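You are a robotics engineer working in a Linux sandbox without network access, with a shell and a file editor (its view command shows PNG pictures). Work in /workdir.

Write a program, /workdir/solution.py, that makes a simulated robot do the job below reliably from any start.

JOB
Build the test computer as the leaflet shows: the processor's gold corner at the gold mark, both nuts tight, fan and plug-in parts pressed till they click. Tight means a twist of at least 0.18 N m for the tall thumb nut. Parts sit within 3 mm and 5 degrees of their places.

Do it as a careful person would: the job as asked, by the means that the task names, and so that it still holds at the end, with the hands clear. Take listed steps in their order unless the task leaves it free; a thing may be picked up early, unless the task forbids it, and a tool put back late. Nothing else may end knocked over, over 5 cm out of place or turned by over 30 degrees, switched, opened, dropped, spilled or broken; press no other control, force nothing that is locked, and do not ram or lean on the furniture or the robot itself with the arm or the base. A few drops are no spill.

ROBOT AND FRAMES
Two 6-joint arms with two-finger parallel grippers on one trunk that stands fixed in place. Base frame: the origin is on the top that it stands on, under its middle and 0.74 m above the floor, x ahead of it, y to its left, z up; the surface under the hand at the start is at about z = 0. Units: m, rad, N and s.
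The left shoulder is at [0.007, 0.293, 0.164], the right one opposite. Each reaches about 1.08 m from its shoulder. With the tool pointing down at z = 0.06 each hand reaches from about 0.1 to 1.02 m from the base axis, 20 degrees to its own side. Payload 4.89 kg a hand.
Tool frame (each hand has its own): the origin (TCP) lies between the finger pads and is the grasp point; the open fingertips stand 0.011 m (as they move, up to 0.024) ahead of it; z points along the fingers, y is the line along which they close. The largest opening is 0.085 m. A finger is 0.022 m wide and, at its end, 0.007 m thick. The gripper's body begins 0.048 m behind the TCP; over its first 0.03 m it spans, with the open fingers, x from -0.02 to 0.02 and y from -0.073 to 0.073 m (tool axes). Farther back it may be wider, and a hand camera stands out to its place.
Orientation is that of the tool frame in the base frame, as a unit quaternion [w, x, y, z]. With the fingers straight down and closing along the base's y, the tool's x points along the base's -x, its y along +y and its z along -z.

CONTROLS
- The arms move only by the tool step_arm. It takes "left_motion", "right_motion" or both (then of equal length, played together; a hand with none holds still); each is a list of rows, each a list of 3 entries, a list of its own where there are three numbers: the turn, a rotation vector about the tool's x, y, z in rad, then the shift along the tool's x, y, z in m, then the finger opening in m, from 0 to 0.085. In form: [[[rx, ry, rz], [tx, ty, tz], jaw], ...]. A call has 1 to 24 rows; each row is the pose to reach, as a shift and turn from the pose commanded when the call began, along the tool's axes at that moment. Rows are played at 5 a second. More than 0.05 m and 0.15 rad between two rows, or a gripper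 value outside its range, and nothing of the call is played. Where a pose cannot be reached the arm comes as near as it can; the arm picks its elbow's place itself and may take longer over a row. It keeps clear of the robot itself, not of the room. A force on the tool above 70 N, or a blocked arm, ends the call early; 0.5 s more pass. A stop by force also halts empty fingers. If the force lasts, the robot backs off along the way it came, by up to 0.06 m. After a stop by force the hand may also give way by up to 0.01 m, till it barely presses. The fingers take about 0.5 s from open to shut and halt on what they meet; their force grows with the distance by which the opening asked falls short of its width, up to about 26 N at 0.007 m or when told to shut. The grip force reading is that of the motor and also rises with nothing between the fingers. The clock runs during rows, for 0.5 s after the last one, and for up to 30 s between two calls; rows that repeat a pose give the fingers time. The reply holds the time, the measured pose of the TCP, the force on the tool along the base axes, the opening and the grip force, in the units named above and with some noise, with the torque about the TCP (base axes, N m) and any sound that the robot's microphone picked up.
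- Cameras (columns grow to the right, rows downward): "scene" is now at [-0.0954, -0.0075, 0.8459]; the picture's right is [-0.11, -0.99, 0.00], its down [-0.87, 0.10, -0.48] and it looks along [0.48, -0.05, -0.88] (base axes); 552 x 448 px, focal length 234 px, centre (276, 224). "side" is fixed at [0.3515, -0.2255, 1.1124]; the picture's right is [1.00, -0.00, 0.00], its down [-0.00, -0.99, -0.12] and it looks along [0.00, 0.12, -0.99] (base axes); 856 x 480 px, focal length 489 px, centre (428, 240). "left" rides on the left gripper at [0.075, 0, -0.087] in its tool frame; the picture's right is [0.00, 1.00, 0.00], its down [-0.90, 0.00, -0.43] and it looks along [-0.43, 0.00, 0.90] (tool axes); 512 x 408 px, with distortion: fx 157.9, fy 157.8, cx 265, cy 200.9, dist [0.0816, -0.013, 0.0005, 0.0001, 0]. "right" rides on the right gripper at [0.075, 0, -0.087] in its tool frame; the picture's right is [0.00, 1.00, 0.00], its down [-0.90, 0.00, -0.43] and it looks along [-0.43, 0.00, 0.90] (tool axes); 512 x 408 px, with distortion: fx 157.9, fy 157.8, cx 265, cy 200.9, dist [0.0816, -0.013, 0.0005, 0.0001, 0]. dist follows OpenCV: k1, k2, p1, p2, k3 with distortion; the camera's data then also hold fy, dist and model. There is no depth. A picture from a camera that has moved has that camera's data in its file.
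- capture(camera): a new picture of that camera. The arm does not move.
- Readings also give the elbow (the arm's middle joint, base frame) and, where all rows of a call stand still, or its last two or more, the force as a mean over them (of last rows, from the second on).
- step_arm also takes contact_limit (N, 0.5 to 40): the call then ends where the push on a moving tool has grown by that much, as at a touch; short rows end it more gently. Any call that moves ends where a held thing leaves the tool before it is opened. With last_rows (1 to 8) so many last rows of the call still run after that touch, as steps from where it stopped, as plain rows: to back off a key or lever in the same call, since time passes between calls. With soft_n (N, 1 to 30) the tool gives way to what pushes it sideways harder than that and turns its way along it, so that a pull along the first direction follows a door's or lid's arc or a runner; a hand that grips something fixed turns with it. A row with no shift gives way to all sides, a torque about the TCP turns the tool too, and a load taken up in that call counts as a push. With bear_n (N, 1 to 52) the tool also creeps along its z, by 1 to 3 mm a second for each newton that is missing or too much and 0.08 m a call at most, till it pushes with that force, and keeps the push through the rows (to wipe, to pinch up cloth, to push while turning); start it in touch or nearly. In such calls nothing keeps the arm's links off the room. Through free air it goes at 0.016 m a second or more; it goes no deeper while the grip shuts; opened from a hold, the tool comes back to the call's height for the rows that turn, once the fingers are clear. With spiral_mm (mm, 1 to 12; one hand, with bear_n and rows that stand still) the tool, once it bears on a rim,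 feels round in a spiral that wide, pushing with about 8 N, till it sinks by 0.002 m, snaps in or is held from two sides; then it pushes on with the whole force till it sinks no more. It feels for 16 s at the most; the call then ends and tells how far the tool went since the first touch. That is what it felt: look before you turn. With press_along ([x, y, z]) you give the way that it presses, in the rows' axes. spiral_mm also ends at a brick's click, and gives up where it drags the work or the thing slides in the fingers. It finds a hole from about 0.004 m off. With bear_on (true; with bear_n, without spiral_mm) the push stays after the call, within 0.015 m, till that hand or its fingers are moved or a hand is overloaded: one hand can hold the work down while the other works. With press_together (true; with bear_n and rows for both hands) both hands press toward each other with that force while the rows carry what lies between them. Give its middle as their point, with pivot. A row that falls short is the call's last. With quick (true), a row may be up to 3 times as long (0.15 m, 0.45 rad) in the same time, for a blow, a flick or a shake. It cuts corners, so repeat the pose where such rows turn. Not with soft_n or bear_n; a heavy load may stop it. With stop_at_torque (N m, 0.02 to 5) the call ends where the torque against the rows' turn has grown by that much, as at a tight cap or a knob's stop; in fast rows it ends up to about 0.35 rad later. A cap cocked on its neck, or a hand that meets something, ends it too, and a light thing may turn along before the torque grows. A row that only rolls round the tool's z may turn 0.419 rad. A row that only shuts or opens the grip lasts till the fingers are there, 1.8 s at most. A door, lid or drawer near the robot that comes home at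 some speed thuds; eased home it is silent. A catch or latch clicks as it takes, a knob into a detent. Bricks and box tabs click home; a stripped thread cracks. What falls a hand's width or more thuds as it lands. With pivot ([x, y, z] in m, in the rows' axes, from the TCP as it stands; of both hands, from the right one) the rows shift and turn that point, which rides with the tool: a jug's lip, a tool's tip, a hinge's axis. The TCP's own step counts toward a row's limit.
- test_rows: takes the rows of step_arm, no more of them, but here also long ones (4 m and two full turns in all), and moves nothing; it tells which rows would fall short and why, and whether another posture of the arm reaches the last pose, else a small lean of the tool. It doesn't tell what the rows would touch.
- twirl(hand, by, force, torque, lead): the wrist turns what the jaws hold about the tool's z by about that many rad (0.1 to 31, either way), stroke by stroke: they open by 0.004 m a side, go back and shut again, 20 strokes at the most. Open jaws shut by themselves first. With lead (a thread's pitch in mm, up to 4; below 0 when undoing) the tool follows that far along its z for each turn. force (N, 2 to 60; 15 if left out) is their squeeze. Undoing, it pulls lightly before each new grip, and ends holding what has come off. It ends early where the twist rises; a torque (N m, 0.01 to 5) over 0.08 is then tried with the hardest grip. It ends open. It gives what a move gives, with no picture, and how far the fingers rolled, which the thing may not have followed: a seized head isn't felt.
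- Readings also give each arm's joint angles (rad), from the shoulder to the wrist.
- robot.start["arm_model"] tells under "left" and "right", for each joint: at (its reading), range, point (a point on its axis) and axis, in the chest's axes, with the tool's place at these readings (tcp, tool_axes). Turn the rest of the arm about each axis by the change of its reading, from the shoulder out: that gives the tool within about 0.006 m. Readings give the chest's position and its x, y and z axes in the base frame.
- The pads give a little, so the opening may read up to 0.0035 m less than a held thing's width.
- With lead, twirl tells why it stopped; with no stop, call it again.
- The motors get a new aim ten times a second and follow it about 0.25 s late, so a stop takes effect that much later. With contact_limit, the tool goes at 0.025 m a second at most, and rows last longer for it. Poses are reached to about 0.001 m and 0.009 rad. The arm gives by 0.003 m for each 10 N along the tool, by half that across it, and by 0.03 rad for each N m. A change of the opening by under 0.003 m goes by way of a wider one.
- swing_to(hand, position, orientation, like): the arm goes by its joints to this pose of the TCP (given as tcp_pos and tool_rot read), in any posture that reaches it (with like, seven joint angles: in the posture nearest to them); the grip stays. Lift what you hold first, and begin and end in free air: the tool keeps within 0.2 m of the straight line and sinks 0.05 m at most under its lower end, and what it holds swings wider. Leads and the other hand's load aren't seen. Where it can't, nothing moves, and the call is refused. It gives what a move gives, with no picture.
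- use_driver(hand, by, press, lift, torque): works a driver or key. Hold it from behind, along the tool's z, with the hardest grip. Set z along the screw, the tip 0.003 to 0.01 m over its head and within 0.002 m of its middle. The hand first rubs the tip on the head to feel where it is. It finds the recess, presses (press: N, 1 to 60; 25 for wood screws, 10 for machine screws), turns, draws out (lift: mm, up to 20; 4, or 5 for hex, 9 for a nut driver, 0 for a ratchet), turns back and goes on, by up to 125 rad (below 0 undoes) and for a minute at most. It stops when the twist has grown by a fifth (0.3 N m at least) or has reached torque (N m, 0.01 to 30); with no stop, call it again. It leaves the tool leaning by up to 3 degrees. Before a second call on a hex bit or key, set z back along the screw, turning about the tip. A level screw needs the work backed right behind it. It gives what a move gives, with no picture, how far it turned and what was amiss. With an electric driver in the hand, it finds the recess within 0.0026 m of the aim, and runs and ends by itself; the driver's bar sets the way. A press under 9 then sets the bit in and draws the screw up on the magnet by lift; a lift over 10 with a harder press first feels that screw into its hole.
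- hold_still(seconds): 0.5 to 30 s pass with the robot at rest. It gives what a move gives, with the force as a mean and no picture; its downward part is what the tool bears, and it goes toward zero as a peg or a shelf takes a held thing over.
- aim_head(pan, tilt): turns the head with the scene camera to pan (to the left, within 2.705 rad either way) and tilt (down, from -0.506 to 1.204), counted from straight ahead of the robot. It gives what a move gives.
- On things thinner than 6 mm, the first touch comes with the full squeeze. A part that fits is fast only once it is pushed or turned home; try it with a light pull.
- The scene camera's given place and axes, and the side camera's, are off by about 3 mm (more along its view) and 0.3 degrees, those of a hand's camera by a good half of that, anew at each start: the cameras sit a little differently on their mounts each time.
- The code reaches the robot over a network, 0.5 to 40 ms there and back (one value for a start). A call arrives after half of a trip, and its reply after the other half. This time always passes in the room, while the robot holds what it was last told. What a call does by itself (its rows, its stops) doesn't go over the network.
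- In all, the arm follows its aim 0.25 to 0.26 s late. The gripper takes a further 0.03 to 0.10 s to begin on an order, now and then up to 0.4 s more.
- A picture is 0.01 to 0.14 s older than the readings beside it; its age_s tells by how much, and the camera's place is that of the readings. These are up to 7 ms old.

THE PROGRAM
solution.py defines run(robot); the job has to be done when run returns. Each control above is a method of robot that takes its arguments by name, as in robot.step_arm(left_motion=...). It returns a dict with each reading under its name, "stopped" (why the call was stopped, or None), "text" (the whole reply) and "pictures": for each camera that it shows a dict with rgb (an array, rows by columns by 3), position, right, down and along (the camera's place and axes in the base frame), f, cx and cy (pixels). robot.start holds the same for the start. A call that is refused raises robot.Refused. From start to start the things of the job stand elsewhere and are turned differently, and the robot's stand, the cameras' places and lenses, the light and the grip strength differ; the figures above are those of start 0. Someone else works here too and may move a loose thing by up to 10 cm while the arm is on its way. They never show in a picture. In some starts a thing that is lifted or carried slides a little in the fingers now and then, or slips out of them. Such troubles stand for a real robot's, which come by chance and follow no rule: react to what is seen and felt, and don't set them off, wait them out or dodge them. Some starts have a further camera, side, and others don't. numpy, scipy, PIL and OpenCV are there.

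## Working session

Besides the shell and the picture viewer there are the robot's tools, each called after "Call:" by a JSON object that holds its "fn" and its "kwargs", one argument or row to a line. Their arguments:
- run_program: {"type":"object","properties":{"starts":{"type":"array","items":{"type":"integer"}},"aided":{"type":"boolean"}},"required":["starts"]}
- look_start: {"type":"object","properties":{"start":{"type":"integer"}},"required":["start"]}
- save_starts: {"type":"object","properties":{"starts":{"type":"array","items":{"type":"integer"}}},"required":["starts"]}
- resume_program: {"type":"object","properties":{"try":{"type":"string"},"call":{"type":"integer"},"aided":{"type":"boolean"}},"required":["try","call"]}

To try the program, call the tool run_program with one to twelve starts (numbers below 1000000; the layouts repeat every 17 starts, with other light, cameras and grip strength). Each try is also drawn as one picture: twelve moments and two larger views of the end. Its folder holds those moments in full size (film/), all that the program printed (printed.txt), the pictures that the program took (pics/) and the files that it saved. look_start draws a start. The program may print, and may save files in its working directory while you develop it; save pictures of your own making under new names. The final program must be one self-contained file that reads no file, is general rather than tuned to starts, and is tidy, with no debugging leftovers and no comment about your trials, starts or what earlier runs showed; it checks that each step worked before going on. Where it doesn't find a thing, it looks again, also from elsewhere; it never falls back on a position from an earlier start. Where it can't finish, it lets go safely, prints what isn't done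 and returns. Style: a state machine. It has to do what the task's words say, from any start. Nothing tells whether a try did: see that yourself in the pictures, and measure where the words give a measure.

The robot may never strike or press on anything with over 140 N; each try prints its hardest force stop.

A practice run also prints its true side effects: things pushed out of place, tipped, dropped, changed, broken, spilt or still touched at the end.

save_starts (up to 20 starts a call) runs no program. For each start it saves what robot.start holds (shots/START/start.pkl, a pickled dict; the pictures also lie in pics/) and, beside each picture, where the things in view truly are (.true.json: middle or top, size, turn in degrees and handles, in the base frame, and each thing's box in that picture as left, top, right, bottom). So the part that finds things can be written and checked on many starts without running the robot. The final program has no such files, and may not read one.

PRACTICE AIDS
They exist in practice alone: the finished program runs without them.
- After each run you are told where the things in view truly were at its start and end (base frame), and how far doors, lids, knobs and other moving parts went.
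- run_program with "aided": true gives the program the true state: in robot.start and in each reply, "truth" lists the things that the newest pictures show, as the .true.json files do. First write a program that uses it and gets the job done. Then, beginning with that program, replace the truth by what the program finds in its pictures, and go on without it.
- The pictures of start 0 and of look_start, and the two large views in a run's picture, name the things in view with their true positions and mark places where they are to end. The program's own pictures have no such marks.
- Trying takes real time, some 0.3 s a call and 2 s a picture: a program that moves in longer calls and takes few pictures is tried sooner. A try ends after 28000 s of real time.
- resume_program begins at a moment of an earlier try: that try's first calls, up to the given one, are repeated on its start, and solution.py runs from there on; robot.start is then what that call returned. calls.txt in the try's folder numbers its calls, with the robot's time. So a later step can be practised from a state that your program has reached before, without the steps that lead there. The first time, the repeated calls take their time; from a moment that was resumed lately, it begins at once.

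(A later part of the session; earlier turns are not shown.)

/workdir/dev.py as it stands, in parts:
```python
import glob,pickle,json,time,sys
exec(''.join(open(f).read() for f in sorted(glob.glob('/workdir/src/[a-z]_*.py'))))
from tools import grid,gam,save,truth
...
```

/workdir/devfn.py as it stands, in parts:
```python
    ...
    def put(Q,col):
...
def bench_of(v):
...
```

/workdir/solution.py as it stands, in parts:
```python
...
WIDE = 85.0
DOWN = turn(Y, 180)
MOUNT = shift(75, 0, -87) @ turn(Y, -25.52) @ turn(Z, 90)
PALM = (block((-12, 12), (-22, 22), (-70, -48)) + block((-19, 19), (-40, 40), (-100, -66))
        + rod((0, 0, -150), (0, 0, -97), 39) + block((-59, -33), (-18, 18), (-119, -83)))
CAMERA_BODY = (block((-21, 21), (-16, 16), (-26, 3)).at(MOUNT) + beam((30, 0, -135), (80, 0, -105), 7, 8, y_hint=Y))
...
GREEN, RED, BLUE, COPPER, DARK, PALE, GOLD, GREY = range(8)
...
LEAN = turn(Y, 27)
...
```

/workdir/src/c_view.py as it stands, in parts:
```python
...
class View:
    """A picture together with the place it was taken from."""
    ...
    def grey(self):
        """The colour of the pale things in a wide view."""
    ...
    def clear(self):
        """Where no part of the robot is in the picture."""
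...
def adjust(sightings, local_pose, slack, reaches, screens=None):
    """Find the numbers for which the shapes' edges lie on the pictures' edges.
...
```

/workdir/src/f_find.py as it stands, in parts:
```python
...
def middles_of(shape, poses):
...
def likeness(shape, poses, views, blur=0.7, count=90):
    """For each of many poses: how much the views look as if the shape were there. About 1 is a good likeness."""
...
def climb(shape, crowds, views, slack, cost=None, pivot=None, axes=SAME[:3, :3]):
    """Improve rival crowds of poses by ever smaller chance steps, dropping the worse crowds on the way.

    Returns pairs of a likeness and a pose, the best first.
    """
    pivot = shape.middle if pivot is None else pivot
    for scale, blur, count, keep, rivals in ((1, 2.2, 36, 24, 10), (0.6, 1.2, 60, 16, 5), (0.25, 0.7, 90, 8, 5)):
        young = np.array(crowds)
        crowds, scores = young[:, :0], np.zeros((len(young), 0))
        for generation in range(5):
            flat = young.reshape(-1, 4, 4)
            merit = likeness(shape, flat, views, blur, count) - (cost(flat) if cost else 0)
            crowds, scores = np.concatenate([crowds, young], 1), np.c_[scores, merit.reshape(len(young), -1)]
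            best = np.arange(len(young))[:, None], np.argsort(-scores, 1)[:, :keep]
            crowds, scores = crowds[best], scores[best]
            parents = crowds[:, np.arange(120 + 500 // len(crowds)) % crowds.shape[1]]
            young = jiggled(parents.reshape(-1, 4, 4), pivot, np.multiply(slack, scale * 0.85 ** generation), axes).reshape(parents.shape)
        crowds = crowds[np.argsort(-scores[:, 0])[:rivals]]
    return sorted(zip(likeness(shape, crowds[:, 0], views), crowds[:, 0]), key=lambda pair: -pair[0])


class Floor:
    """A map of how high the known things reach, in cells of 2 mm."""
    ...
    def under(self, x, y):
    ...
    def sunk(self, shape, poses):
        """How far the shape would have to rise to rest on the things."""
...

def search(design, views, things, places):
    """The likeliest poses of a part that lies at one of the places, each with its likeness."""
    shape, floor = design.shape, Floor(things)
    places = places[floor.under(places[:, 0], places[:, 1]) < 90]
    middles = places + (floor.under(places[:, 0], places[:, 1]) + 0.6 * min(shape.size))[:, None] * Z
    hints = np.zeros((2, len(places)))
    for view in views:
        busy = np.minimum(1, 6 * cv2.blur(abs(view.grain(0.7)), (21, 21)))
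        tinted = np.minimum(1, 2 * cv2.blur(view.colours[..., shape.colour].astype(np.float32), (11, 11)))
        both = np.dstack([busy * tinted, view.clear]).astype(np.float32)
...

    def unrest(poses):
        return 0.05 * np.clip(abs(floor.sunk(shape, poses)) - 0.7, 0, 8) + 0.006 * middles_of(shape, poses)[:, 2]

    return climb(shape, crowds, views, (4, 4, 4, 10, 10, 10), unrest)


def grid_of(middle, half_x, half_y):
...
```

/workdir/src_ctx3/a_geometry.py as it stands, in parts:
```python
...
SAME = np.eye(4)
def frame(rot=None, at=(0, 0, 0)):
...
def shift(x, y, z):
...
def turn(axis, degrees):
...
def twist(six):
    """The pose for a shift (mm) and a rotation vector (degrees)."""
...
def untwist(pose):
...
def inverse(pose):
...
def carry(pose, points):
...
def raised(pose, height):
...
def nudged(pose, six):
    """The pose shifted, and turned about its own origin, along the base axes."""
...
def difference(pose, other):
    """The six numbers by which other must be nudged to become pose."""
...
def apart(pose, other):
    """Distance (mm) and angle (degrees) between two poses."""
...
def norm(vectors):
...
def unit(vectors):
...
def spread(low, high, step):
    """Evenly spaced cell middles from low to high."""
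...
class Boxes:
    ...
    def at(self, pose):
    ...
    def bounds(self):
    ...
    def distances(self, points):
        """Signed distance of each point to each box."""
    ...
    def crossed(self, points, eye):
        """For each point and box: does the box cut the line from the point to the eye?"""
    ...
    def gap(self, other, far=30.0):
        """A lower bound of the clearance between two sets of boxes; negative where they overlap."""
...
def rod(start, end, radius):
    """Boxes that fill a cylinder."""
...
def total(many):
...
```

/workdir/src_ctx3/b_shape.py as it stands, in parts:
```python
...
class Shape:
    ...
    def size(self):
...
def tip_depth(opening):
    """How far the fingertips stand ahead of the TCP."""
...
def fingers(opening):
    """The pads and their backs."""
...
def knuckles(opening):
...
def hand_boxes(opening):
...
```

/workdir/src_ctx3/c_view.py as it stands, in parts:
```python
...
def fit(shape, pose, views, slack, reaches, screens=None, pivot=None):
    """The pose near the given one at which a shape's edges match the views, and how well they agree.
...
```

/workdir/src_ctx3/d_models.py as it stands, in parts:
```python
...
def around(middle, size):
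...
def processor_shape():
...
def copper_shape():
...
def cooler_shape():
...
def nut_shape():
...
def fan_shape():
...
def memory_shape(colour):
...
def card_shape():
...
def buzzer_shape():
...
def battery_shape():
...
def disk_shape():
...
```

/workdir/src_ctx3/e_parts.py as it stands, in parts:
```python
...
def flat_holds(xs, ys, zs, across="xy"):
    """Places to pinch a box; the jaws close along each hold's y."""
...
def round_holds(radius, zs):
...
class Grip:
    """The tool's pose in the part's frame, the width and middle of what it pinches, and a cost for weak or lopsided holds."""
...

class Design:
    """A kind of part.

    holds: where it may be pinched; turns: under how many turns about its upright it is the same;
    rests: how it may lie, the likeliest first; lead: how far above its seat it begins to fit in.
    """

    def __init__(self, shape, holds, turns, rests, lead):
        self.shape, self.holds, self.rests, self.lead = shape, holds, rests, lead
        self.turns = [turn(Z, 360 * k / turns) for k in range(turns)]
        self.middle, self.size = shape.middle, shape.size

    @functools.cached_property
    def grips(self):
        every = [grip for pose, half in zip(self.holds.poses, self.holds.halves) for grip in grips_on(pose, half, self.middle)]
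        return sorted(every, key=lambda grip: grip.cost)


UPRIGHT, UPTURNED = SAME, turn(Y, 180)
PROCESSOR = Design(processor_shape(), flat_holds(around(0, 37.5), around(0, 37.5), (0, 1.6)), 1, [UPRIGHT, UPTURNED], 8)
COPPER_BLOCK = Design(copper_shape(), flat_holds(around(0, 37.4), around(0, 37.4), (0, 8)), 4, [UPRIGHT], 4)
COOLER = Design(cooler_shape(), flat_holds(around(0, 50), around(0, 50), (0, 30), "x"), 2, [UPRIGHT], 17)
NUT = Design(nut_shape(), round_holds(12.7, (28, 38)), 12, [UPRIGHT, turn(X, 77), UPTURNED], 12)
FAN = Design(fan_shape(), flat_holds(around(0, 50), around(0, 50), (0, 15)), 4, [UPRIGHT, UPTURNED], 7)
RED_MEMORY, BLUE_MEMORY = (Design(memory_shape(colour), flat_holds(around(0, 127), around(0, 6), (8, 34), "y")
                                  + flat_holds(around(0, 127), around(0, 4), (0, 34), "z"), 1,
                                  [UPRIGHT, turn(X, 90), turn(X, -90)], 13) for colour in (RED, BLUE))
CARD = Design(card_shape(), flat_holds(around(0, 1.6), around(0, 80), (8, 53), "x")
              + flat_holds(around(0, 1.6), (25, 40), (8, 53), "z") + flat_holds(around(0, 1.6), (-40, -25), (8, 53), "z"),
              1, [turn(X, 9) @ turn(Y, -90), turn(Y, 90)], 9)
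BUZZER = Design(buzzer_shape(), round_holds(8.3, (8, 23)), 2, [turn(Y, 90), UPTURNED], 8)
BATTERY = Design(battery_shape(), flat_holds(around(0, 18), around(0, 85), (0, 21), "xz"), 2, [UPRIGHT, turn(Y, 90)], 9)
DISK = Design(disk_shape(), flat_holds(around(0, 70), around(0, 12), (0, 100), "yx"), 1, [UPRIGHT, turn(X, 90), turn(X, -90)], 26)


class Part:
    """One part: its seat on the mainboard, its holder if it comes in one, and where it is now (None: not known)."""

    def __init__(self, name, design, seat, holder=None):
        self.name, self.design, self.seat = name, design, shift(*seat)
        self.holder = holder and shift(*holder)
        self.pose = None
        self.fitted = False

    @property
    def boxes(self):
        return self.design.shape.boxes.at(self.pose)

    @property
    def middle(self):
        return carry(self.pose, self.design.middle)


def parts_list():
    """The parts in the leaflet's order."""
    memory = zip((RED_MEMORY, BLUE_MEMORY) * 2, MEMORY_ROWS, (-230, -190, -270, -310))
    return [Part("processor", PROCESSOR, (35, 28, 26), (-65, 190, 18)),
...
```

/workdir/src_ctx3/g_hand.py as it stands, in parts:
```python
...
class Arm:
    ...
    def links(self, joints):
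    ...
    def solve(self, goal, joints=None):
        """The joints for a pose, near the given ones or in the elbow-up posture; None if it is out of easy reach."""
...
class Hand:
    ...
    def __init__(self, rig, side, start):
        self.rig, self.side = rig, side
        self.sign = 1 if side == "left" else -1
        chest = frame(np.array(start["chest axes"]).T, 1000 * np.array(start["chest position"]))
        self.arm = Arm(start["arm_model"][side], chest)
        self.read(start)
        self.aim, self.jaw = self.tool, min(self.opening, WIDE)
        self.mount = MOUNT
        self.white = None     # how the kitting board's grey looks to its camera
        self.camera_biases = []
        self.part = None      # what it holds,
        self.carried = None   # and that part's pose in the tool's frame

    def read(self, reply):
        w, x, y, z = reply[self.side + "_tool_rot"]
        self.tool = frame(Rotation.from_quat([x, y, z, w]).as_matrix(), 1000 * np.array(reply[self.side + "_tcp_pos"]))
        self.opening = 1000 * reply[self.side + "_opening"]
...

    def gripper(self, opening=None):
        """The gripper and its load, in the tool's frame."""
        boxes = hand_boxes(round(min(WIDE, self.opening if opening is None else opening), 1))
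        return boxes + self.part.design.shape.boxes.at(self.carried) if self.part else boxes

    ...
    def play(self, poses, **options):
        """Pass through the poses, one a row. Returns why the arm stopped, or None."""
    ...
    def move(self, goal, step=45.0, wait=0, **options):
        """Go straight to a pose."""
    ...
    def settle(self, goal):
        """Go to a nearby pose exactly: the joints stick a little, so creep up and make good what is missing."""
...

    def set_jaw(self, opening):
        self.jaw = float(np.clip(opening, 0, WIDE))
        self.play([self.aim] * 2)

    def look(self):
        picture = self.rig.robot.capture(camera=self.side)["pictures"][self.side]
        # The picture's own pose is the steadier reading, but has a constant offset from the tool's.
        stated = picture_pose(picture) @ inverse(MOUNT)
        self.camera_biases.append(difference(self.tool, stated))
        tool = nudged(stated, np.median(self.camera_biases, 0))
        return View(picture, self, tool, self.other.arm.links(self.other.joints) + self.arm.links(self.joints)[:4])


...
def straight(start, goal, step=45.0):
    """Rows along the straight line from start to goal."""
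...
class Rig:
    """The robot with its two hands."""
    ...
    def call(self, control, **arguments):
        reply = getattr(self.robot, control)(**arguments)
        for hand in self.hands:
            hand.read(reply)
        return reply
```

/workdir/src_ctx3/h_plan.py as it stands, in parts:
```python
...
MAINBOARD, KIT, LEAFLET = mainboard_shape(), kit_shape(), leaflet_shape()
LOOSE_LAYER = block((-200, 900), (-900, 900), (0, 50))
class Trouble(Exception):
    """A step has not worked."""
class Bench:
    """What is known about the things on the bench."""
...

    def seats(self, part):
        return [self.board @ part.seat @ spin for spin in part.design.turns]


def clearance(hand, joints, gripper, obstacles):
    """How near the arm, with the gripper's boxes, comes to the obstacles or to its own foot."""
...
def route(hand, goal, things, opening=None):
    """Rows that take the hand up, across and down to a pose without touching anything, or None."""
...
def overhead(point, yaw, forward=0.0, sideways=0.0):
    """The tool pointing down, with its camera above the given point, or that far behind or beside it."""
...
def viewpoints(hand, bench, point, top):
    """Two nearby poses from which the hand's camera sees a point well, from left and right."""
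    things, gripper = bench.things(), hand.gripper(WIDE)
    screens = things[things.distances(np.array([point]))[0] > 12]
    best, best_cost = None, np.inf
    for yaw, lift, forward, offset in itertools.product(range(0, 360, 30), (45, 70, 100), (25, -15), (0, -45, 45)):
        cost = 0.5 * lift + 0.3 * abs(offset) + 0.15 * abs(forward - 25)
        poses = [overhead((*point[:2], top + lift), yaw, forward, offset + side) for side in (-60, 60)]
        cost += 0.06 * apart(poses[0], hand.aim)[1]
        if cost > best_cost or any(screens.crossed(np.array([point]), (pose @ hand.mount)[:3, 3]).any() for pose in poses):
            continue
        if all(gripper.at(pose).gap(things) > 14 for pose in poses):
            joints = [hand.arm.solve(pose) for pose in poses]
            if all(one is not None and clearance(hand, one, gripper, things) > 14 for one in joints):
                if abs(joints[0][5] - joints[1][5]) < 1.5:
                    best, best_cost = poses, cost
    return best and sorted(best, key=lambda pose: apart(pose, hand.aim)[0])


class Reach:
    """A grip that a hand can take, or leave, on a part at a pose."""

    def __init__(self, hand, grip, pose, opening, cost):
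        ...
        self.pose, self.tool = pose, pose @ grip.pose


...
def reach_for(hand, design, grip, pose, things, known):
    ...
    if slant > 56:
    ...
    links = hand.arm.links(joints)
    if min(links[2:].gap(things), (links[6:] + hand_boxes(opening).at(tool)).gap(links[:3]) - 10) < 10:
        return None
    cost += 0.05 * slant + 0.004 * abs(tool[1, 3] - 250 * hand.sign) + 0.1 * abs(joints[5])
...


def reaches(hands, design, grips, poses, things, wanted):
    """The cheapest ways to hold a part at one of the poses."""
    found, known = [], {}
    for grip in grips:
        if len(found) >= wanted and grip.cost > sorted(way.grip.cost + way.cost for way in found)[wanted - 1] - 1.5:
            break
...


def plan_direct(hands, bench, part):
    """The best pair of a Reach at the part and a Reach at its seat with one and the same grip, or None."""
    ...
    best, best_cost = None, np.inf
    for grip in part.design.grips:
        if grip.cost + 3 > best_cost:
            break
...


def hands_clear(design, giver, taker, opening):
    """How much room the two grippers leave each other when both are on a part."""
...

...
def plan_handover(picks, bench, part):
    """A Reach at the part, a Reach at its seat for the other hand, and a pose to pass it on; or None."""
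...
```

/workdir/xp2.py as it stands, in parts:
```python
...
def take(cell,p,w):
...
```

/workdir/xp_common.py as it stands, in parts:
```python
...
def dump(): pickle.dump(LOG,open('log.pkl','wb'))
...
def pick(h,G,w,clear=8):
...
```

```bash
cd /workdir && python3 - <<'EOF'
import re
def sub(f,a,b,n=1):
    s=open(f).read(); assert a in s,(f,a); open(f,'w').write(s.replace(a,b) if n==0 else s.replace(a,b,n))

# ---- parts
s=open('src/e_parts.py').read()
i=s.index('class Design:'); j=s.index('    @functools.cached_property\n    def grips')
s=s[:i]+'''LAID, CLICKED, SCREWED = range(3)


class Design:
    """A kind of part.

    holds: where it may be pinched; turns: under how many turns about its upright it is the same;
    rests: how it may lie, the likeliest first; lead: how far above its seat it begins to fit in;
    fastening: what keeps it there; rolls: whether it is round about its upright.
    """

    def __init__(self, shape, holds, turns, rests, lead, fastening, rolls=False):
        self.shape, self.holds, self.rests, self.lead = shape, holds, rests, lead
        self.fastening, self.rolls = fastening, rolls
        self.turns = [turn(Z, 360 * k / turns) for k in range(turns)]
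        self.middle, self.size = shape.middle, shape.size

'''+s[j:]
i=s.index('UPRIGHT, UPTURNED = SAME'); j=s.index('class Part:')
s=s[:i]+'''UPRIGHT, UPTURNED = SAME, turn(Y, 180)
ON_EDGE_OR_FLAT = [UPRIGHT, turn(X, 90), turn(X, -90)]
MEMORY_HOLDS = flat_holds(around(0, 126), around(0, 5.8), (7, 33.2), "y") + flat_holds(around(0, 126), around(0, 4), (0, 33.2), "z")
CARD_HOLDS = flat_holds(around(0, 1.6), around(0, 80), (8, 53), "x") + total(flat_holds(around(0, 1.6), ys, (8, 53), "z")
                                                                              for ys in ((25, 40), (-40, -25)))

PROCESSOR = Design(processor_shape(), flat_holds(around(0, 37.5), around(0, 37.5), (0, 1.6)), 1, [UPRIGHT, UPTURNED], 8, LAID)
COPPER_BLOCK = Design(copper_shape(), flat_holds(around(0, 37.4), around(0, 37.4), (3.5, 8)), 4, [UPRIGHT], 3.5, LAID)
COOLER = Design(cooler_shape(), flat_holds(around(0, 50), around(0, 50), (0, 30), "x"), 2, [UPRIGHT], 17, LAID)
NUT = Design(nut_shape(), round_holds(12.7, (28, 38)), 12, [UPRIGHT, turn(X, 77), UPTURNED], 11, SCREWED, rolls=True)
FAN = Design(fan_shape(), flat_holds(around(0, 50), around(0, 50), (0, 15)), 4, [UPRIGHT, UPTURNED], 7, CLICKED)
RED_MEMORY = Design(memory_shape(RED), MEMORY_HOLDS, 1, ON_EDGE_OR_FLAT, 13, CLICKED)
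BLUE_MEMORY = Design(memory_shape(BLUE), MEMORY_HOLDS, 1, ON_EDGE_OR_FLAT, 13, CLICKED)
CARD = Design(card_shape(), CARD_HOLDS, 1, [turn(X, 9) @ turn(Y, -90), turn(Y, 90)], 9, CLICKED)
BUZZER = Design(buzzer_shape(), round_holds(8.3, (8, 22.4)), 2, [turn(Y, 90), UPTURNED], 8, CLICKED, rolls=True)
BATTERY = Design(battery_shape(), flat_holds(around(0, 18), around(0, 85), (0, 21), "xz"), 2, [UPRIGHT, turn(Y, 90)], 9, CLICKED)
DISK = Design(disk_shape(), flat_holds(around(0, 70), around(0, 12), (0, 100), "yx"), 1, ON_EDGE_OR_FLAT, 26, CLICKED)


'''+s[j:]
s=s.replace('''        self.fitted = False

''','''        self.fitted = False
        self.decoys = []  # places where something only looked like it

''',1)
s=s.replace('''        return carry(self.pose, self.design.middle)
''','''        return carry(self.pose, self.design.middle)

    @property
    def top(self):
        return self.boxes.bounds()[1][:, 2].max()
''',1)
open('src/e_parts.py','w').write(s)

# ---- finder
sub('src/f_find.py','''    Returns pairs of a likeness and a pose, the best first.''','''    Returns pairs of a merit (the likeness less the cost) and a pose, the best first.''')
sub('src/f_find.py','''        crowds = crowds[np.argsort(-scores[:, 0])[:rivals]]
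    return sorted(zip(likeness(shape, crowds[:, 0], views), crowds[:, 0]), key=lambda pair: -pair[0])''','''        leading = np.argsort(-scores[:, 0])[:rivals]
        crowds, scores = crowds[leading], scores[leading]
    return list(zip(scores[:, 0], crowds[:, 0]))''')
sub('src/f_find.py','''    def unrest(poses):
        return 0.05 * np.clip(abs(floor.sunk(shape, poses)) - 0.7, 0, 8) + 0.006 * middles_of(shape, poses)[:, 2]

    return climb(shape, crowds, views, (4, 4, 4, 10, 10, 10), unrest)
''','''    def oddness(poses):
        unusual = np.argmax(poses[:, 2, :3] @ np.array(design.rests)[:, 2, :3].T, 1) > 0
        aloft = np.maximum(middles_of(shape, poses)[:, 2] - 30, 0)
        return 0.05 * np.clip(abs(floor.sunk(shape, poses)) - 0.7, 0, 8) + 0.006 * aloft + wariness * unusual

    return climb(shape, crowds, views, (4, 4, 4, 10, 10, 10), oddness)


def best_of(shape, poses, views):
    """The likeness and the pose of the likeliest among many."""
    scores = likeness(shape, np.array(poses), views, 2.2, 120)
    return scores.max(), poses[np.argmax(scores)]
''')
sub('src/f_find.py','''def search(design, views, things, places):
    """The likeliest poses of a part that lies at one of the places, each with its likeness."""''','''def search(design, views, things, places, wariness):
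    """The likeliest poses of a part that lies at one of the places, each with its merit.

    wariness: what is taken off where the part does not lie in its usual way.
    """''')

# ---- hand
sub('src/g_hand.py','''        self.part = None      # what it holds,
        self.carried = None   # and that part's pose in the tool's frame
''','''        self.part = None      # what it holds,
        self.carried = None   # that part's pose in the tool's frame,
        self.grip = None      # and the grip that it took
        self.home = shift(300, 360 * self.sign, 280) @ DOWN
        self.home_body = self.arm.links(self.arm.solve(self.home)) + hand_boxes(WIDE).at(self.home)
''')
sub('src/g_hand.py','''    def gripper(self, opening=None):''','''    @property
    def holding(self):
        return self.part is not None and self.opening > 0.5 * self.grip.width

    @property
    def load(self):
        """The pose of the part that it holds."""
        return self.tool @ self.carried

    def gripper(self, opening=None):''')
sub('src/g_hand.py','''    def set_jaw(self, opening):''','''    def lift(self, height, step=10.0, **options):
        return self.move(raised(self.aim, height), step, **options)

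    def advance(self, distance, step=10.0, **options):
        return self.move(self.aim @ shift(0, 0, distance), step, **options)

    def roll(self, angle, **options):
        """Turn about the tool's z by so many radians."""
        count = int(np.ceil(abs(angle) / 0.41))
        return self.play([self.aim @ turn(Z, np.degrees(angle * k / count)) for k in range(1, count + 1)], **options)

    def set_jaw(self, opening):''')
sub('src/g_hand.py','''            hand.read(reply)
        return reply''','''            hand.read(reply)
        if reply.get("heard"):
            self.heard.append(str(reply["heard"]))
        return reply

    def has_heard(self, sound):
        return any(sound in sounds for sounds in self.heard)''')

# ---- plan
sub('src/h_plan.py','''    things, gripper = bench.things(), hand.gripper(WIDE)
    screens''','''    things, gripper = bench.things() + hand.other.home_body, hand.gripper(WIDE)
    screens''')
sub('src/h_plan.py','''    if min(links[2:].gap(things), (links[6:] + hand_boxes(opening).at(tool)).gap(links[:3]) - 10) < 10:
        return None''','''    front = links[6:] + hand_boxes(opening).at(tool)
    if min(links[2:].gap(things), front.gap(links[:3]) - 10, (links + front).gap(hand.other.home_body) - 15) < 10:
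        return None''')
sub('src/h_plan.py','''class Reach:''','''def watchpoints(hand, bench, point, drop):
    """Poses from which a hand's camera sees from the side how the other hand lowers a part at a point; the best first."""
    holder, things = hand.other, bench.things()
    body = holder.body()
    near = things + total(body.at(shift(0, 0, rise)) for rise in (-drop, 0, 30))
    screens = things + (knuckles(holder.opening) + PALM + CAMERA_BODY).at(holder.tool)
    own = unit((point - (holder.tool @ holder.mount)[:3, 3]) * (1, 1, 0))
    options = []
    for bearing, dip, distance, roll in itertools.product(range(0, 360, 15), (30, 45), (150, 185, 220), (0, 90, 180, 270)):
        camera = shift(*point) @ turn(Z, bearing) @ turn(Y, 90 + dip) @ shift(0, 0, -distance) @ turn(Z, roll) @ turn(X, -8)
        pose = camera @ inverse(MOUNT)
        cost = (distance / 40 + dip / 30 + 4 * abs(abs(turn(Z, bearing)[:3, 0] @ own) - 0.3) + 1.5 * hand.sign * np.sin(np.radians(bearing))
                + 0.006 * apart(pose, hand.aim)[1])
        options.append((cost, camera[:3, 3], pose))
    for _, eye, pose in sorted(options, key=lambda option: option[0]):
        if not screens.crossed(np.array([point]), eye).any() and hand_boxes(WIDE).at(pose).gap(near + LOOSE_LAYER) > 14:
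            joints = hand.arm.solve(pose)
            if joints is not None and clearance(hand, joints, hand_boxes(WIDE), near) > 20:
                yield pose


class Reach:''')
EOF
cat > src/i_cell.py <<'EOF'


# ----------------------------------------------------------------------------
# Moving and looking
# ----------------------------------------------------------------------------

FLAT = np.array([1, 1, 0.01, 0.01, 0.01, 0.3])


class Cell:
    """The robot at its bench: it goes about safely and keeps its knowledge of the bench up to date."""

    def __init__(self, robot):
        self.rig, self.bench = Rig(robot), Bench()
        self.hands = self.rig.hands

    def follow(self, hand, rows, opening=None):
        if opening is not None:
            hand.jaw = opening
        if hand.play(rows) or max(apart(hand.tool, rows[-1])) > 7:
            hand.aim = hand.tool
            raise Trouble(f"the {hand.side} hand was stopped on its way")

    def go(self, hand, goal, opening=None):
        rows = route(hand, goal, self.bench.things(), opening)
        if rows is None:
            raise Trouble(f"no free way for the {hand.side} hand")
        self.follow(hand, rows, opening)

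    def park(self, hand):
        if max(apart(hand.aim, hand.home)) > 5:
            self.go(hand, hand.home)

    def look_from(self, hand, poses):
        self.park(hand.other)
        views = []
        for pose in poses:
            rows = route(hand, pose, self.bench.things(), WIDE)
            if rows:
                self.follow(hand, rows, WIDE)
                views.append(hand.look())
        return views

    def free(self, hand, pose):
        joints = hand.arm.solve(pose)
        return joints is not None and clearance(hand, joints, hand.gripper(WIDE), self.bench.things() + hand.other.home_body) > 15

    def nearer_hands(self, point):
        return sorted(self.hands, key=lambda hand: -hand.sign * point[1])

    # The bench as a whole

    def find_mainboard(self):
        """Find the mainboard and the leaflet from high up. Returns the views."""
        poses = [shift(x, y, 0) @ turn(Z, yaw) for x in range(150, 500, 8) for y in range(-240, 241, 8) for yaw in range(-24, 25, 6)]
        for x, y, z in ((300, 190, 300), (380, 190, 340), (300, 300, 380)):
            for hand in sorted(self.hands, key=lambda hand: -abs(hand.aim[1, 3])):
                above = raised(hand.aim, max(0, z - hand.aim[2, 3]))
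                self.follow(hand, straight(hand.aim, above) + straight(above, shift(x, y * hand.sign, z) @ DOWN))
            views = [hand.look() for hand in self.hands]
            for view in views:
                view.hand.white = view.grey()
            merit, board = best_of(MAINBOARD, poses, views)
            if merit > 0.5:
                self.bench.kit = self.bench.board = fit(MAINBOARD, board, views, 5 * FLAT, (5, 3, 2, 1.5))[0]
                self.find_leaflet(views)
                return views
        raise Trouble("the mainboard is not to be seen")

    def find_leaflet(self, views):
        poses = [self.bench.kit @ shift(x, y, 0) @ turn(Z, yaw) @ LEAN
                 for x in range(170, 350, 6) for y in range(-180, 181, 6) for yaw in range(-12, 13, 3)]
        _, pose = best_of(LEAFLET, poses, views)
        self.bench.leaflet = fit(LEAFLET, pose, views, 5 * FLAT, (5, 3, 2), pivot=pose @ inverse(LEAN))[0] @ inverse(LEAN)

    def overview_poses(self, hand, ahead=(110, -50)):
        """A zigzag over the hand's half of the bench, from the middle outward."""
        poses = []
        for k, y in enumerate(range(50, 500, 100)):
            options = (overhead(carry(self.bench.kit, (ahead[(k + (hand.sign < 0)) % 2] + extra, y * hand.sign, 170)), yaw * hand.sign)
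                       for yaw in (-90, 0) for extra in (0, 40, 80, -40, 120))
            poses += itertools.islice((pose for pose in options if self.free(hand, pose)), 1)
        return poses

    def board_poses(self, hand):
        """Views of the mainboard from three sides."""
        return [overhead(carry(self.bench.board, (x, y * hand.sign, 105)), yaw * hand.sign, 15)
                for x, y, yaw in ((0, -45, 80), (-20, 0, 0), (0, 45, -90))]

    def calibrate(self, close_views, other_views):
        """Find at once where the mainboard lies and how the cameras sit on the hands. Returns how well that agrees."""
        own = [fit(MAINBOARD, self.bench.board, [view], (3, 3, 3, 0.3, 0.3, 0.7), (6, 4, 2, 1.5))[0] for view in close_views]
        board = nudged(self.bench.board, np.mean([difference(pose, self.bench.board) for pose in own], 0) * (1, 1, 0, 0, 0, 1))

        def mount_at(numbers, hand):
            return hand.mount @ twist(numbers[6:12] if hand.sign > 0 else numbers[12:])

        def local_pose(numbers, view, _):
            return inverse(view.tool @ mount_at(numbers, view.hand)) @ board @ twist(numbers[:6])

        sightings = [(view, MAINBOARD) for view in close_views + other_views]
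        slack = np.r_[0.8 * FLAT, [2, 2, 2.5, 0.2, 0.2, 0.2] * 2]
        numbers, agreement = max((adjust(sightings, local_pose, slack, (6, 4, 3, 2, 1.5)) for _ in range(2)), key=lambda pair: pair[1])
        self.bench.kit = self.bench.board = board @ twist(numbers[:6])
        for hand in self.hands:
            hand.mount = mount_at(numbers, hand)
        return agreement

    def guesses(self, part, views, places, wariness):
        """Where the part may lie, the likeliest first."""
        feet = total(rod(hand.arm.points[0] * (1, 1, 0), hand.arm.points[0], 85) for hand in self.hands)
        others = total(other.boxes for other in self.bench.parts if other is not part and other.pose is not None)
        found, taken = [], list(part.decoys)
        for merit, pose in search(part.design, views, self.bench.things(part) + feet, places, wariness):
            middle = carry(pose, part.design.middle)
            if merit > 0.3 and others.distances(middle[None]).min(initial=9) > 3 and all(norm(middle - one) > 12 for one in taken):
                found.append(pose)
                taken.append(middle)
        return found

    def take_stock(self, views, thorough):
        """Find all parts that are still to be fitted: in their holders, or lying about."""
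        bench = self.bench
        waiting = sorted((part for part in bench.parts if not part.fitted), key=lambda part: -part.design.size.prod())
        for part in waiting:
            part.pose = None if part.holder is None else bench.kit @ part.holder
            if thorough and part.pose is not None and likeness(part.design.shape, part.pose[None], views, 1.2)[0] < 0.4:
                part.pose = None
        for part in waiting:
            if part.pose is None:
                places = carry(bench.kit, grid_of((0, 0), 290, 550))
                if not thorough:
                    covered = MAINBOARD.boxes[:1].at(bench.board) + total(one.boxes for one in waiting if one.pose is not None
                                                                           and one.holder is None)
                    places = places[Floor(covered).under(places[:, 0], places[:, 1]) == 0]
                part.pose = next(iter(self.guesses(part, views, places, 0.05 if thorough else 0.25)), None)

    def look_over_bench(self, ahead):
        return [view for hand in self.hands for view in self.look_from(hand, self.overview_poses(hand, ahead))]

    def look_round(self, point):
        """Views of what lies within a hand's breadth of a point."""
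        hand = self.nearer_hands(point)[0]
        poses = []
        for x, y in ((-55, -55), (55, -55), (55, 55), (-55, 55)):
            options = (overhead((point[0] + share * x, point[1] + share * y, height), yaw * hand.sign)
                       for share in (1, 0.3) for height in (130, 180) for yaw in (0, -90, 90, 180))
            poses += itertools.islice((pose for pose in options if self.free(hand, pose)), 1)
        return self.look_from(hand, poses)

    # One part

    def close_views(self, part):
        for hand in self.nearer_hands(part.middle):
            poses = viewpoints(hand, self.bench, part.middle, part.top)
            if poses:
                return self.look_from(hand, poses)
        return []

    def measure(self, part, pose, views):
        """The likeness and the exact pose of a part that lies about at the given pose."""
        shape = part.design.shape
        screens = self.bench.things(part).near(carry(pose, shape.middle), 120)
        pose, _ = fit(shape, pose, views, (2, 2, 2, 4, 4, 4), (3, 2, 1.5, 1.2), screens)
        return likeness(shape, pose[None], views)[0], pose

    def recognise(self, part, views):
        """Measure a part in close views of the place where it is thought to be. Tells whether it is there."""
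        shape = part.design.shape
        rivals = [part.pose, climb(shape, [part.pose[None]], views, (2, 2, 2, 4, 4, 4))[0][1]]
        if part.holder is None or max(apart(part.pose, self.bench.kit @ part.holder)) > 6:
            rivals += self.guesses(part, views, grid_of(part.middle, 20, 20), 0.03)[:2]
        if part.design is PROCESSOR:
            rivals = [pose @ turn(Z, angle) for pose in rivals for angle in (0, 90, 180, 270)]
        merit, pose = max((self.measure(part, pose, views) for pose in rivals), key=lambda pair: pair[0])
        if merit > 0.6:
            part.pose = pose
        return merit > 0.6

    def measure_neighbours(self, part, views):
        for other in self.bench.parts:
            if other is not part and other.pose is not None and other.holder is None and not other.fitted:
                if norm(other.middle - part.middle) < 70 + max(other.design.size) / 2:
                    merit, pose = self.measure(other, climb(other.design.shape, [other.pose[None]], views, (3, 3, 3, 6, 6, 6))[0][1], views)
                    if merit > 0.7:
                        other.pose = pose

    def measure_load(self, hand, views):
        """Find how the part sits in the fingers; the first view is the hand's own. Tells whether it is there."""
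        design, tool = hand.part.design, views[0].tool
        pivot = tool @ shift(0, 0, tip_depth(hand.opening) - 4)
        spin = np.r_[0, 0, 0, 15 * design.rolls * abs(hand.carried[:3, 2])]
        known = tool @ hand.carried
        slid = climb(design.shape, [known[None]], views, (4, 0.2, 4, 0.5, 8, 0.5) + spin,
                     pivot=carry(inverse(known), pivot[:3, 3]), axes=tool[:3, :3])[0][1]
        screens = self.bench.things().near(pivot[:3, 3], 200)
        pose, agreement = max((fit(design.shape, pose, views, (1.5, 0.4, 1.5, 1, 3, 1) + spin, (4, 2, 1.5, 1.2), screens, pivot)
                               for pose in (known, slid)), key=lambda pair: pair[1])
        hand.carried = inverse(tool) @ pose
        return agreement > 0.3

    def measure_board(self, views):
        """The mainboard has a little play on the kitting board."""
        screens = total(part.boxes for part in self.bench.parts if part.pose is not None)
        screens += total(hand.part.design.shape.boxes.at(hand.load) for hand in self.hands if hand.part)
        board, agreement = fit(MAINBOARD, self.bench.board, views, FLAT, (2.5, 1.5, 1.2), screens)
        if agreement > 0.5:
            self.bench.move_board(board)

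    def watch(self, hand, drop):
        """Bring a hand to where it sees what the other one holds. Tells whether there is such a place."""
        for pose in itertools.islice(watchpoints(hand, self.bench, hand.other.load[:3, 3], drop), 6):
            rows = route(hand, pose, self.bench.things(), WIDE)
            if rows:
                self.follow(hand, rows, WIDE)
                return True
        return False
EOF
cat > src/k_job.py <<'EOF'


# ----------------------------------------------------------------------------
# The job
# ----------------------------------------------------------------------------

STIFFNESS = 3.3    # N for each mm that the arm gives along the tool
NUT_TORQUE = 0.25  # N m
PATIENCE = 10      # troubles with one part before the job is given up


class Job:
    """The state machine: each state is a method that returns the next state."""

    def __init__(self, robot):
        self.cell = Cell(robot)
        self.rig, self.bench = self.cell.rig, self.cell.bench
        self.part = self.hand = None  # the part whose turn it is, and the hand that deals with it
        self.begin_afresh()

    def begin_afresh(self):
        self.troubles = self.misses = self.rounds = 0
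        self.last_seen, self.guesses, self.views = None, [], []
        self.pick = self.put = self.meeting = None
        self.shunned = []
        self.watched = False

    def run(self):
        state = self.survey
        while state:
            try:
                state = state()
            except (Trouble, self.rig.robot.Refused) as trouble:
                print(f"{self.part.name if self.part else 'bench'}: {trouble}")
                self.troubles += 1
                if state == self.give_up:
                    break
                state = self.recover if self.troubles <= PATIENCE else self.give_up
        undone = [part.name for part in self.bench.parts if not part.fitted]
        print("Not done: " + ", ".join(undone) if undone else "The test computer is built.")

    # Finding

    def survey(self):
        cell = self.cell
        first = cell.find_mainboard()
        close, wide = [], []
        for hand in cell.hands:
            close += cell.look_from(hand, cell.board_poses(hand))
            wide += cell.look_from(hand, cell.overview_poses(hand))
        if len(close) < 4 or cell.calibrate(close, first + wide) < 0.55:
            raise Trouble("the pictures of the mainboard do not agree")
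        cell.take_stock(close + wide, thorough=False)
        return self.next_part

    def next_part(self):
        self.begin_afresh()
        self.part = next((part for part in self.bench.parts if not part.fitted), None)
        if self.part is None:
            return self.finish
        return self.find if self.part.pose is None else self.inspect

    def find(self):
        """Look for the part round where it was last, then over the whole bench."""
        part, cell = self.part, self.cell
        if not self.guesses and self.last_seen is not None:
            around_here, self.last_seen = self.last_seen, None
            self.guesses = cell.guesses(part, cell.look_round(around_here), grid_of(around_here, 130, 130), 0.05)[:2]
        if self.guesses:
            part.pose = self.guesses.pop(0)
        else:
            self.rounds += 1
            cell.take_stock(cell.look_over_bench(((110, -50), (-50, 110), (200, -130))[self.rounds % 3]), thorough=True)
        if part.pose is None:
            raise Trouble("it is not to be seen")
        return self.inspect

    def inspect(self):
        part = self.part
        self.views = self.cell.close_views(part)
        if not (self.views and self.cell.recognise(part, self.views)):
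            if not part.decoys:
                self.last_seen = part.middle
            part.decoys.append(part.middle)
            part.pose = None
            raise Trouble("it is not where it seemed to be")
        self.cell.measure_neighbours(part, self.views)
        part.decoys, self.guesses = [], []
        return self.plan

    # Taking

    def plan(self):
        part, hands = self.part, self.cell.hands
        grips = [grip for grip in part.design.grips
                 if all(max(apart(part.pose @ grip.pose, tool)) > 15 for tool in self.shunned)]
        direct, cost = plan_direct(hands, self.bench, part, grips)
        self.pick, self.put, self.meeting = *(direct or (None, None)), None
        if cost > 18:
            picks = reaches(hands, part.design, grips, [part.pose], self.bench.things(part), 150)
            passed, passed_cost = plan_handover(picks, self.bench, part)
            if passed_cost + 3 < cost:
                self.pick, self.put, self.meeting = passed
            elif not direct and picks:
                self.pick = picks[0]
        if self.pick is None:
            self.shunned = []
            raise Trouble("there is no room to take it")
        self.hand = self.pick.hand
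        return self.approach

    def approach(self):
        """Come near, and see whether the part is still there."""
        part, hand, cell = self.part, self.hand, self.cell
        cell.park(hand.other)
        self.shunned.append(self.pick.tool)
        cell.go(hand, self.pick.tool @ shift(0, 0, -45), self.pick.opening)
        view = hand.look()
        _, pose = cell.measure(part, part.pose, self.views + [view])
        if max(apart(pose, part.pose)) > 3 or likeness(part.design.shape, pose[None], [view])[0] < 0.35:
            hand.advance(-30)
            raise Trouble("it is no longer as it was")
        part.pose = pose
        return self.grasp

    def grasp(self):
        part, hand, grip = self.part, self.hand, self.pick.grip
        goal = part.pose @ grip.pose
        hand.move(goal @ shift(0, 0, -30), 8)
        hand.settle(goal @ shift(0, 0, -26))
        if hand.advance(24, 8, contact_limit=6):
            hand.advance(-40)
            raise Trouble("the fingers met something")
        hand.settle(goal)
        hand.set_jaw(0)
        if abs(hand.opening - grip.width) > min(3.0, 0.7 * grip.width):
            hand.set_jaw(self.pick.opening)
            hand.advance(-45)
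            raise Trouble("the fingers did not close on it as they should")
        pose, part.pose = part.pose, None
        hand.take(part, grip, pose)
        if hand.lift(30, contact_limit=15) and hand.holding:
            hand.let_go(self.pick.opening)
            part.pose = pose
            raise Trouble("it does not come free")
        self.check_hold()
        self.shunned.pop()
        if self.put is None:
            return self.set_down
        return self.carry_over if self.meeting is None else self.hand_over

    def check_hold(self):
        if not self.hand.holding:
            raise Trouble("it has slipped out of the fingers")

    def hand_over(self):
        giver, taker, grip, cell = self.hand, self.hand.other, self.put.grip, self.cell
        cell.go(giver, self.meeting @ inverse(giver.carried))
        self.check_hold()
        opening = min(WIDE, grip.width + 10)
        cell.go(taker, giver.load @ grip.pose @ shift(0, 0, -60), opening)
        if not cell.measure_load(giver, [giver.look(), taker.look()]):
            raise Trouble("it is not seen in the fingers")
        if hands_clear(self.part.design, giver.present_grip(), grip, opening) < 0.5:
            raise Trouble("it has moved too far in the fingers to be passed on")
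        goal = giver.load @ grip.pose
        taker.settle(goal @ shift(0, 0, -30))
        if taker.advance(28, 8, contact_limit=6):
            taker.advance(-50)
            raise Trouble("the other hand met something")
        taker.settle(goal)
        taker.set_jaw(0)
        if abs(taker.opening - grip.width) > min(3.0, 0.7 * grip.width):
            taker.let_go(opening)
            raise Trouble("the other hand did not get hold of it")
        taker.take(self.part, grip, giver.load)
        self.hand = taker
        giver.let_go(giver.opening + 8, 60)
        self.check_hold()
        return self.carry_over

    def regrip(self):
        """The part sits so in the fingers that it can't be fitted: pass it to the other hand, or put it down."""
        hand = self.hand
        passed, _ = plan_handover([Reach(hand, hand.present_grip(), hand.load, hand.opening, 0)], self.bench, self.part)
        if passed is None:
            return self.set_down
        _, self.put, self.meeting = passed
        self.cell.park(hand.other)
        return self.hand_over

    def set_down(self):
        """Put the part on a clear spot, to take it anew."""
        hand = self.hand
        self.cell.park(hand.other)
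        self.cell.go(hand, raised(clear_spot(hand, self.bench), 20))
        hand.lift(-32, 4, contact_limit=3)
        self.part.pose = hand.load
        hand.let_go(hand.opening + 10)
        return self.inspect

    # Fitting

    def seat(self):
        """The seat of the held part that needs the least turning."""
        return min(self.bench.seats(self.part), key=lambda seat: apart(seat, self.put.pose)[1])

    def height(self):
        """How far the held part is above its seat."""
        return self.hand.load[2, 3] - self.seat()[2, 3]

    def carry_over(self):
        hand, lead = self.hand, self.part.design.lead
        self.cell.park(hand.other)
        self.cell.go(hand, raised(self.seat() @ inverse(hand.carried), lead + 14))
        self.check_hold()
        self.watched = self.cell.watch(hand.other, lead + 14)
        return self.aim

    def look_with_both(self):
        return [self.hand.look()] + ([self.hand.other.look()] if self.watched else [])

    def aim(self):
        hand, cell = self.hand, self.cell
        self.check_hold()
        views = self.look_with_both()
        if not cell.measure_load(hand, views):
            raise Trouble("it is not seen in the fingers")
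        cell.measure_board(views)
        goal = self.seat() @ inverse(hand.carried)
        if hand.arm.solve(goal, hand.joints) is None or hand_boxes(round(hand.opening + 3)).at(goal).gap(self.bench.things()) < -1.5:
            return self.regrip
        return self.insert

    def insert(self):
        hand, design = self.hand, self.part.design
        goal = self.seat() @ inverse(hand.carried)
        hand.move(raised(goal, design.lead + 6), 6)
        hand.settle(raised(goal, design.lead + 2))
        hand.lift(-design.lead - 5, 2, contact_limit=4)
        self.check_hold()
        self.rig.heard.clear()
        for _ in range(12):
            if hand.force[2] > 6 or self.rig.has_heard("snap"):
                break
            hand.lift(-1, wait=1)
        if self.height() > design.entered:
            self.misses += 1
            hand.lift(design.lead + 14 - self.height())
            if self.misses % 3 == 0:
                raise Trouble("it does not go in")
            return self.aim
        return {LAID: self.release, CLICKED: self.push_home, SCREWED: self.screw}[design.fastening]

    def push_home(self):
        hand = self.hand
        for _ in range(12):
            if self.rig.has_heard("snap") or hand.force[2] > 19:
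                break
            hand.lift(-1, wait=1)
        return self.release

    def screw(self):
        """Run the nut down with long strokes of the wrist, then tighten it."""
        hand = self.hand
        self.ease()
        self.cell.park(hand.other)
        self.watched = False
        sense = hand.arm.axes[5] @ hand.arm.tool[:3, 2]
        for _ in range(5):
            hand.set_jaw(hand.grip.width + 9)
            hand.roll(-2.9 - sense * hand.joints[5])
            hand.set_jaw(0)
            self.check_hold()
            if hand.roll(5.8, stop_at_torque=0.12):
                break
            hand.lift(-0.92)
        for _ in range(3):
            reply = self.rig.call("twirl", hand=hand.side, by=12, force=15, torque=NUT_TORQUE, lead=1.0)
            hand.aim, hand.jaw = hand.tool, min(WIDE, hand.opening)
            if reply["stopped"]:
                break
        self.tight = "torque asked for" in str(reply["stopped"])
        return self.release

    def ease(self):
        """Take the push off the part."""
        self.hand.lift(max(0.0, self.hand.force[2] - 1) / STIFFNESS, 1.5, wait=1)

    def release(self):
        hand = self.hand
        self.ease()
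        self.part.pose = self.seat()
        hand.let_go(max(hand.opening, hand.opening + self.put.opening - hand.grip.width) if hand.jaw == 0 else hand.jaw)
        return self.check

    def check(self):
        """See whether the part sits at its place."""
        part, seat = self.part, self.seat()
        views = self.look_with_both()
        merit, pose = self.cell.measure(part, seat, views)
        if part.design.fastening == CLICKED and not self.rig.has_heard("snap"):
            part.pose = pose
            return self.thumb
        part.fitted = True
        return self.next_part

    def thumb(self):
        """Press the part home with the tips of the shut fingers."""
        part, hand = self.part, self.hand
        tip = carry(part.pose, (0, 0, part.design.size[2]))
        goal = frame(hand.aim[:3, :3], tip) @ shift(0, 0, -tip_depth(0))
        hand.set_jaw(0)
        hand.move(raised(goal, 10), 8)
        hand.settle(raised(goal, 6))
        hand.lift(-16, 2, contact_limit=4)
        for _ in range(20):
            if self.rig.has_heard("snap") or hand.force[2] > 50:
                break
            hand.lift(-1.5, wait=1)
        hand.lift(50)
        hand.set_jaw(WIDE)
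        self.look_with_both()
        part.pose, part.fitted = self.seat(), True
        return self.next_part

    # Ending, well or badly

    def recover(self):
        """Get back to a known state after a step that has not worked."""
        part = self.part
        if part is None:
            return self.survey
        holder = next((hand for hand in self.cell.hands if hand.part), None)
        if holder and holder.holding:
            self.hand = holder
            return self.regrip
        if holder:
            self.last_seen, holder.part = holder.load[:3, 3], None
            holder.lift(max(0, 120 - holder.aim[2, 3]))
        return self.find if part.pose is None else self.inspect

    def give_up(self):
        for self.hand in self.cell.hands:
            if self.hand.holding:
                self.set_down()
        return self.finish()

    def finish(self):
        for hand in sorted(self.cell.hands, key=lambda hand: hand is self.hand):
            self.cell.park(hand)
        return None


def run(robot):
    Job(robot).run()
EOF
python3 - <<'EOF'
def sub(f,a,b,n=1):
    s=open(f).read(); assert a in s,(f,a); open(f,'w').write(s.replace(a,b) if n==0 else s.replace(a,b,n))
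import os; os.chdir('/workdir')
sub('src/g_hand.py','''    def look(self):''','''    def take(self, part, grip, pose):
        """Note that the fingers have shut on a part at a pose; they draw it to their middle."""
        slip = untwist(inverse(self.tool) @ pose @ grip.pose) * (1, 0, 1, 0, 1, 0)
        self.part, self.grip, self.carried = part, grip, twist(slip) @ inverse(grip.pose)

    def present_grip(self):
        return Grip(inverse(self.carried), self.grip.width, self.grip.core, 0)

    def let_go(self, opening, distance=45):
        self.set_jaw(opening)
        self.part = None
        self.advance(-distance)

    def look(self):''')
sub('src/h_plan.py','''    def seats(self, part):''','''    def move_board(self, board):
        for part in self.parts:
            if part.fitted:
                part.pose = board @ inverse(self.board) @ part.pose
        self.board = board

    def seats(self, part):''')
sub('src/h_plan.py','def plan_direct(hands, bench, part):','def plan_direct(hands, bench, part, grips):')
sub('src/h_plan.py','    for grip in part.design.grips:\n        if grip.cost + 3','    for grip in grips:\n        if grip.cost + 3')
sub('src/h_plan.py','''def hands_clear(''','''def clear_spot(hand, bench):
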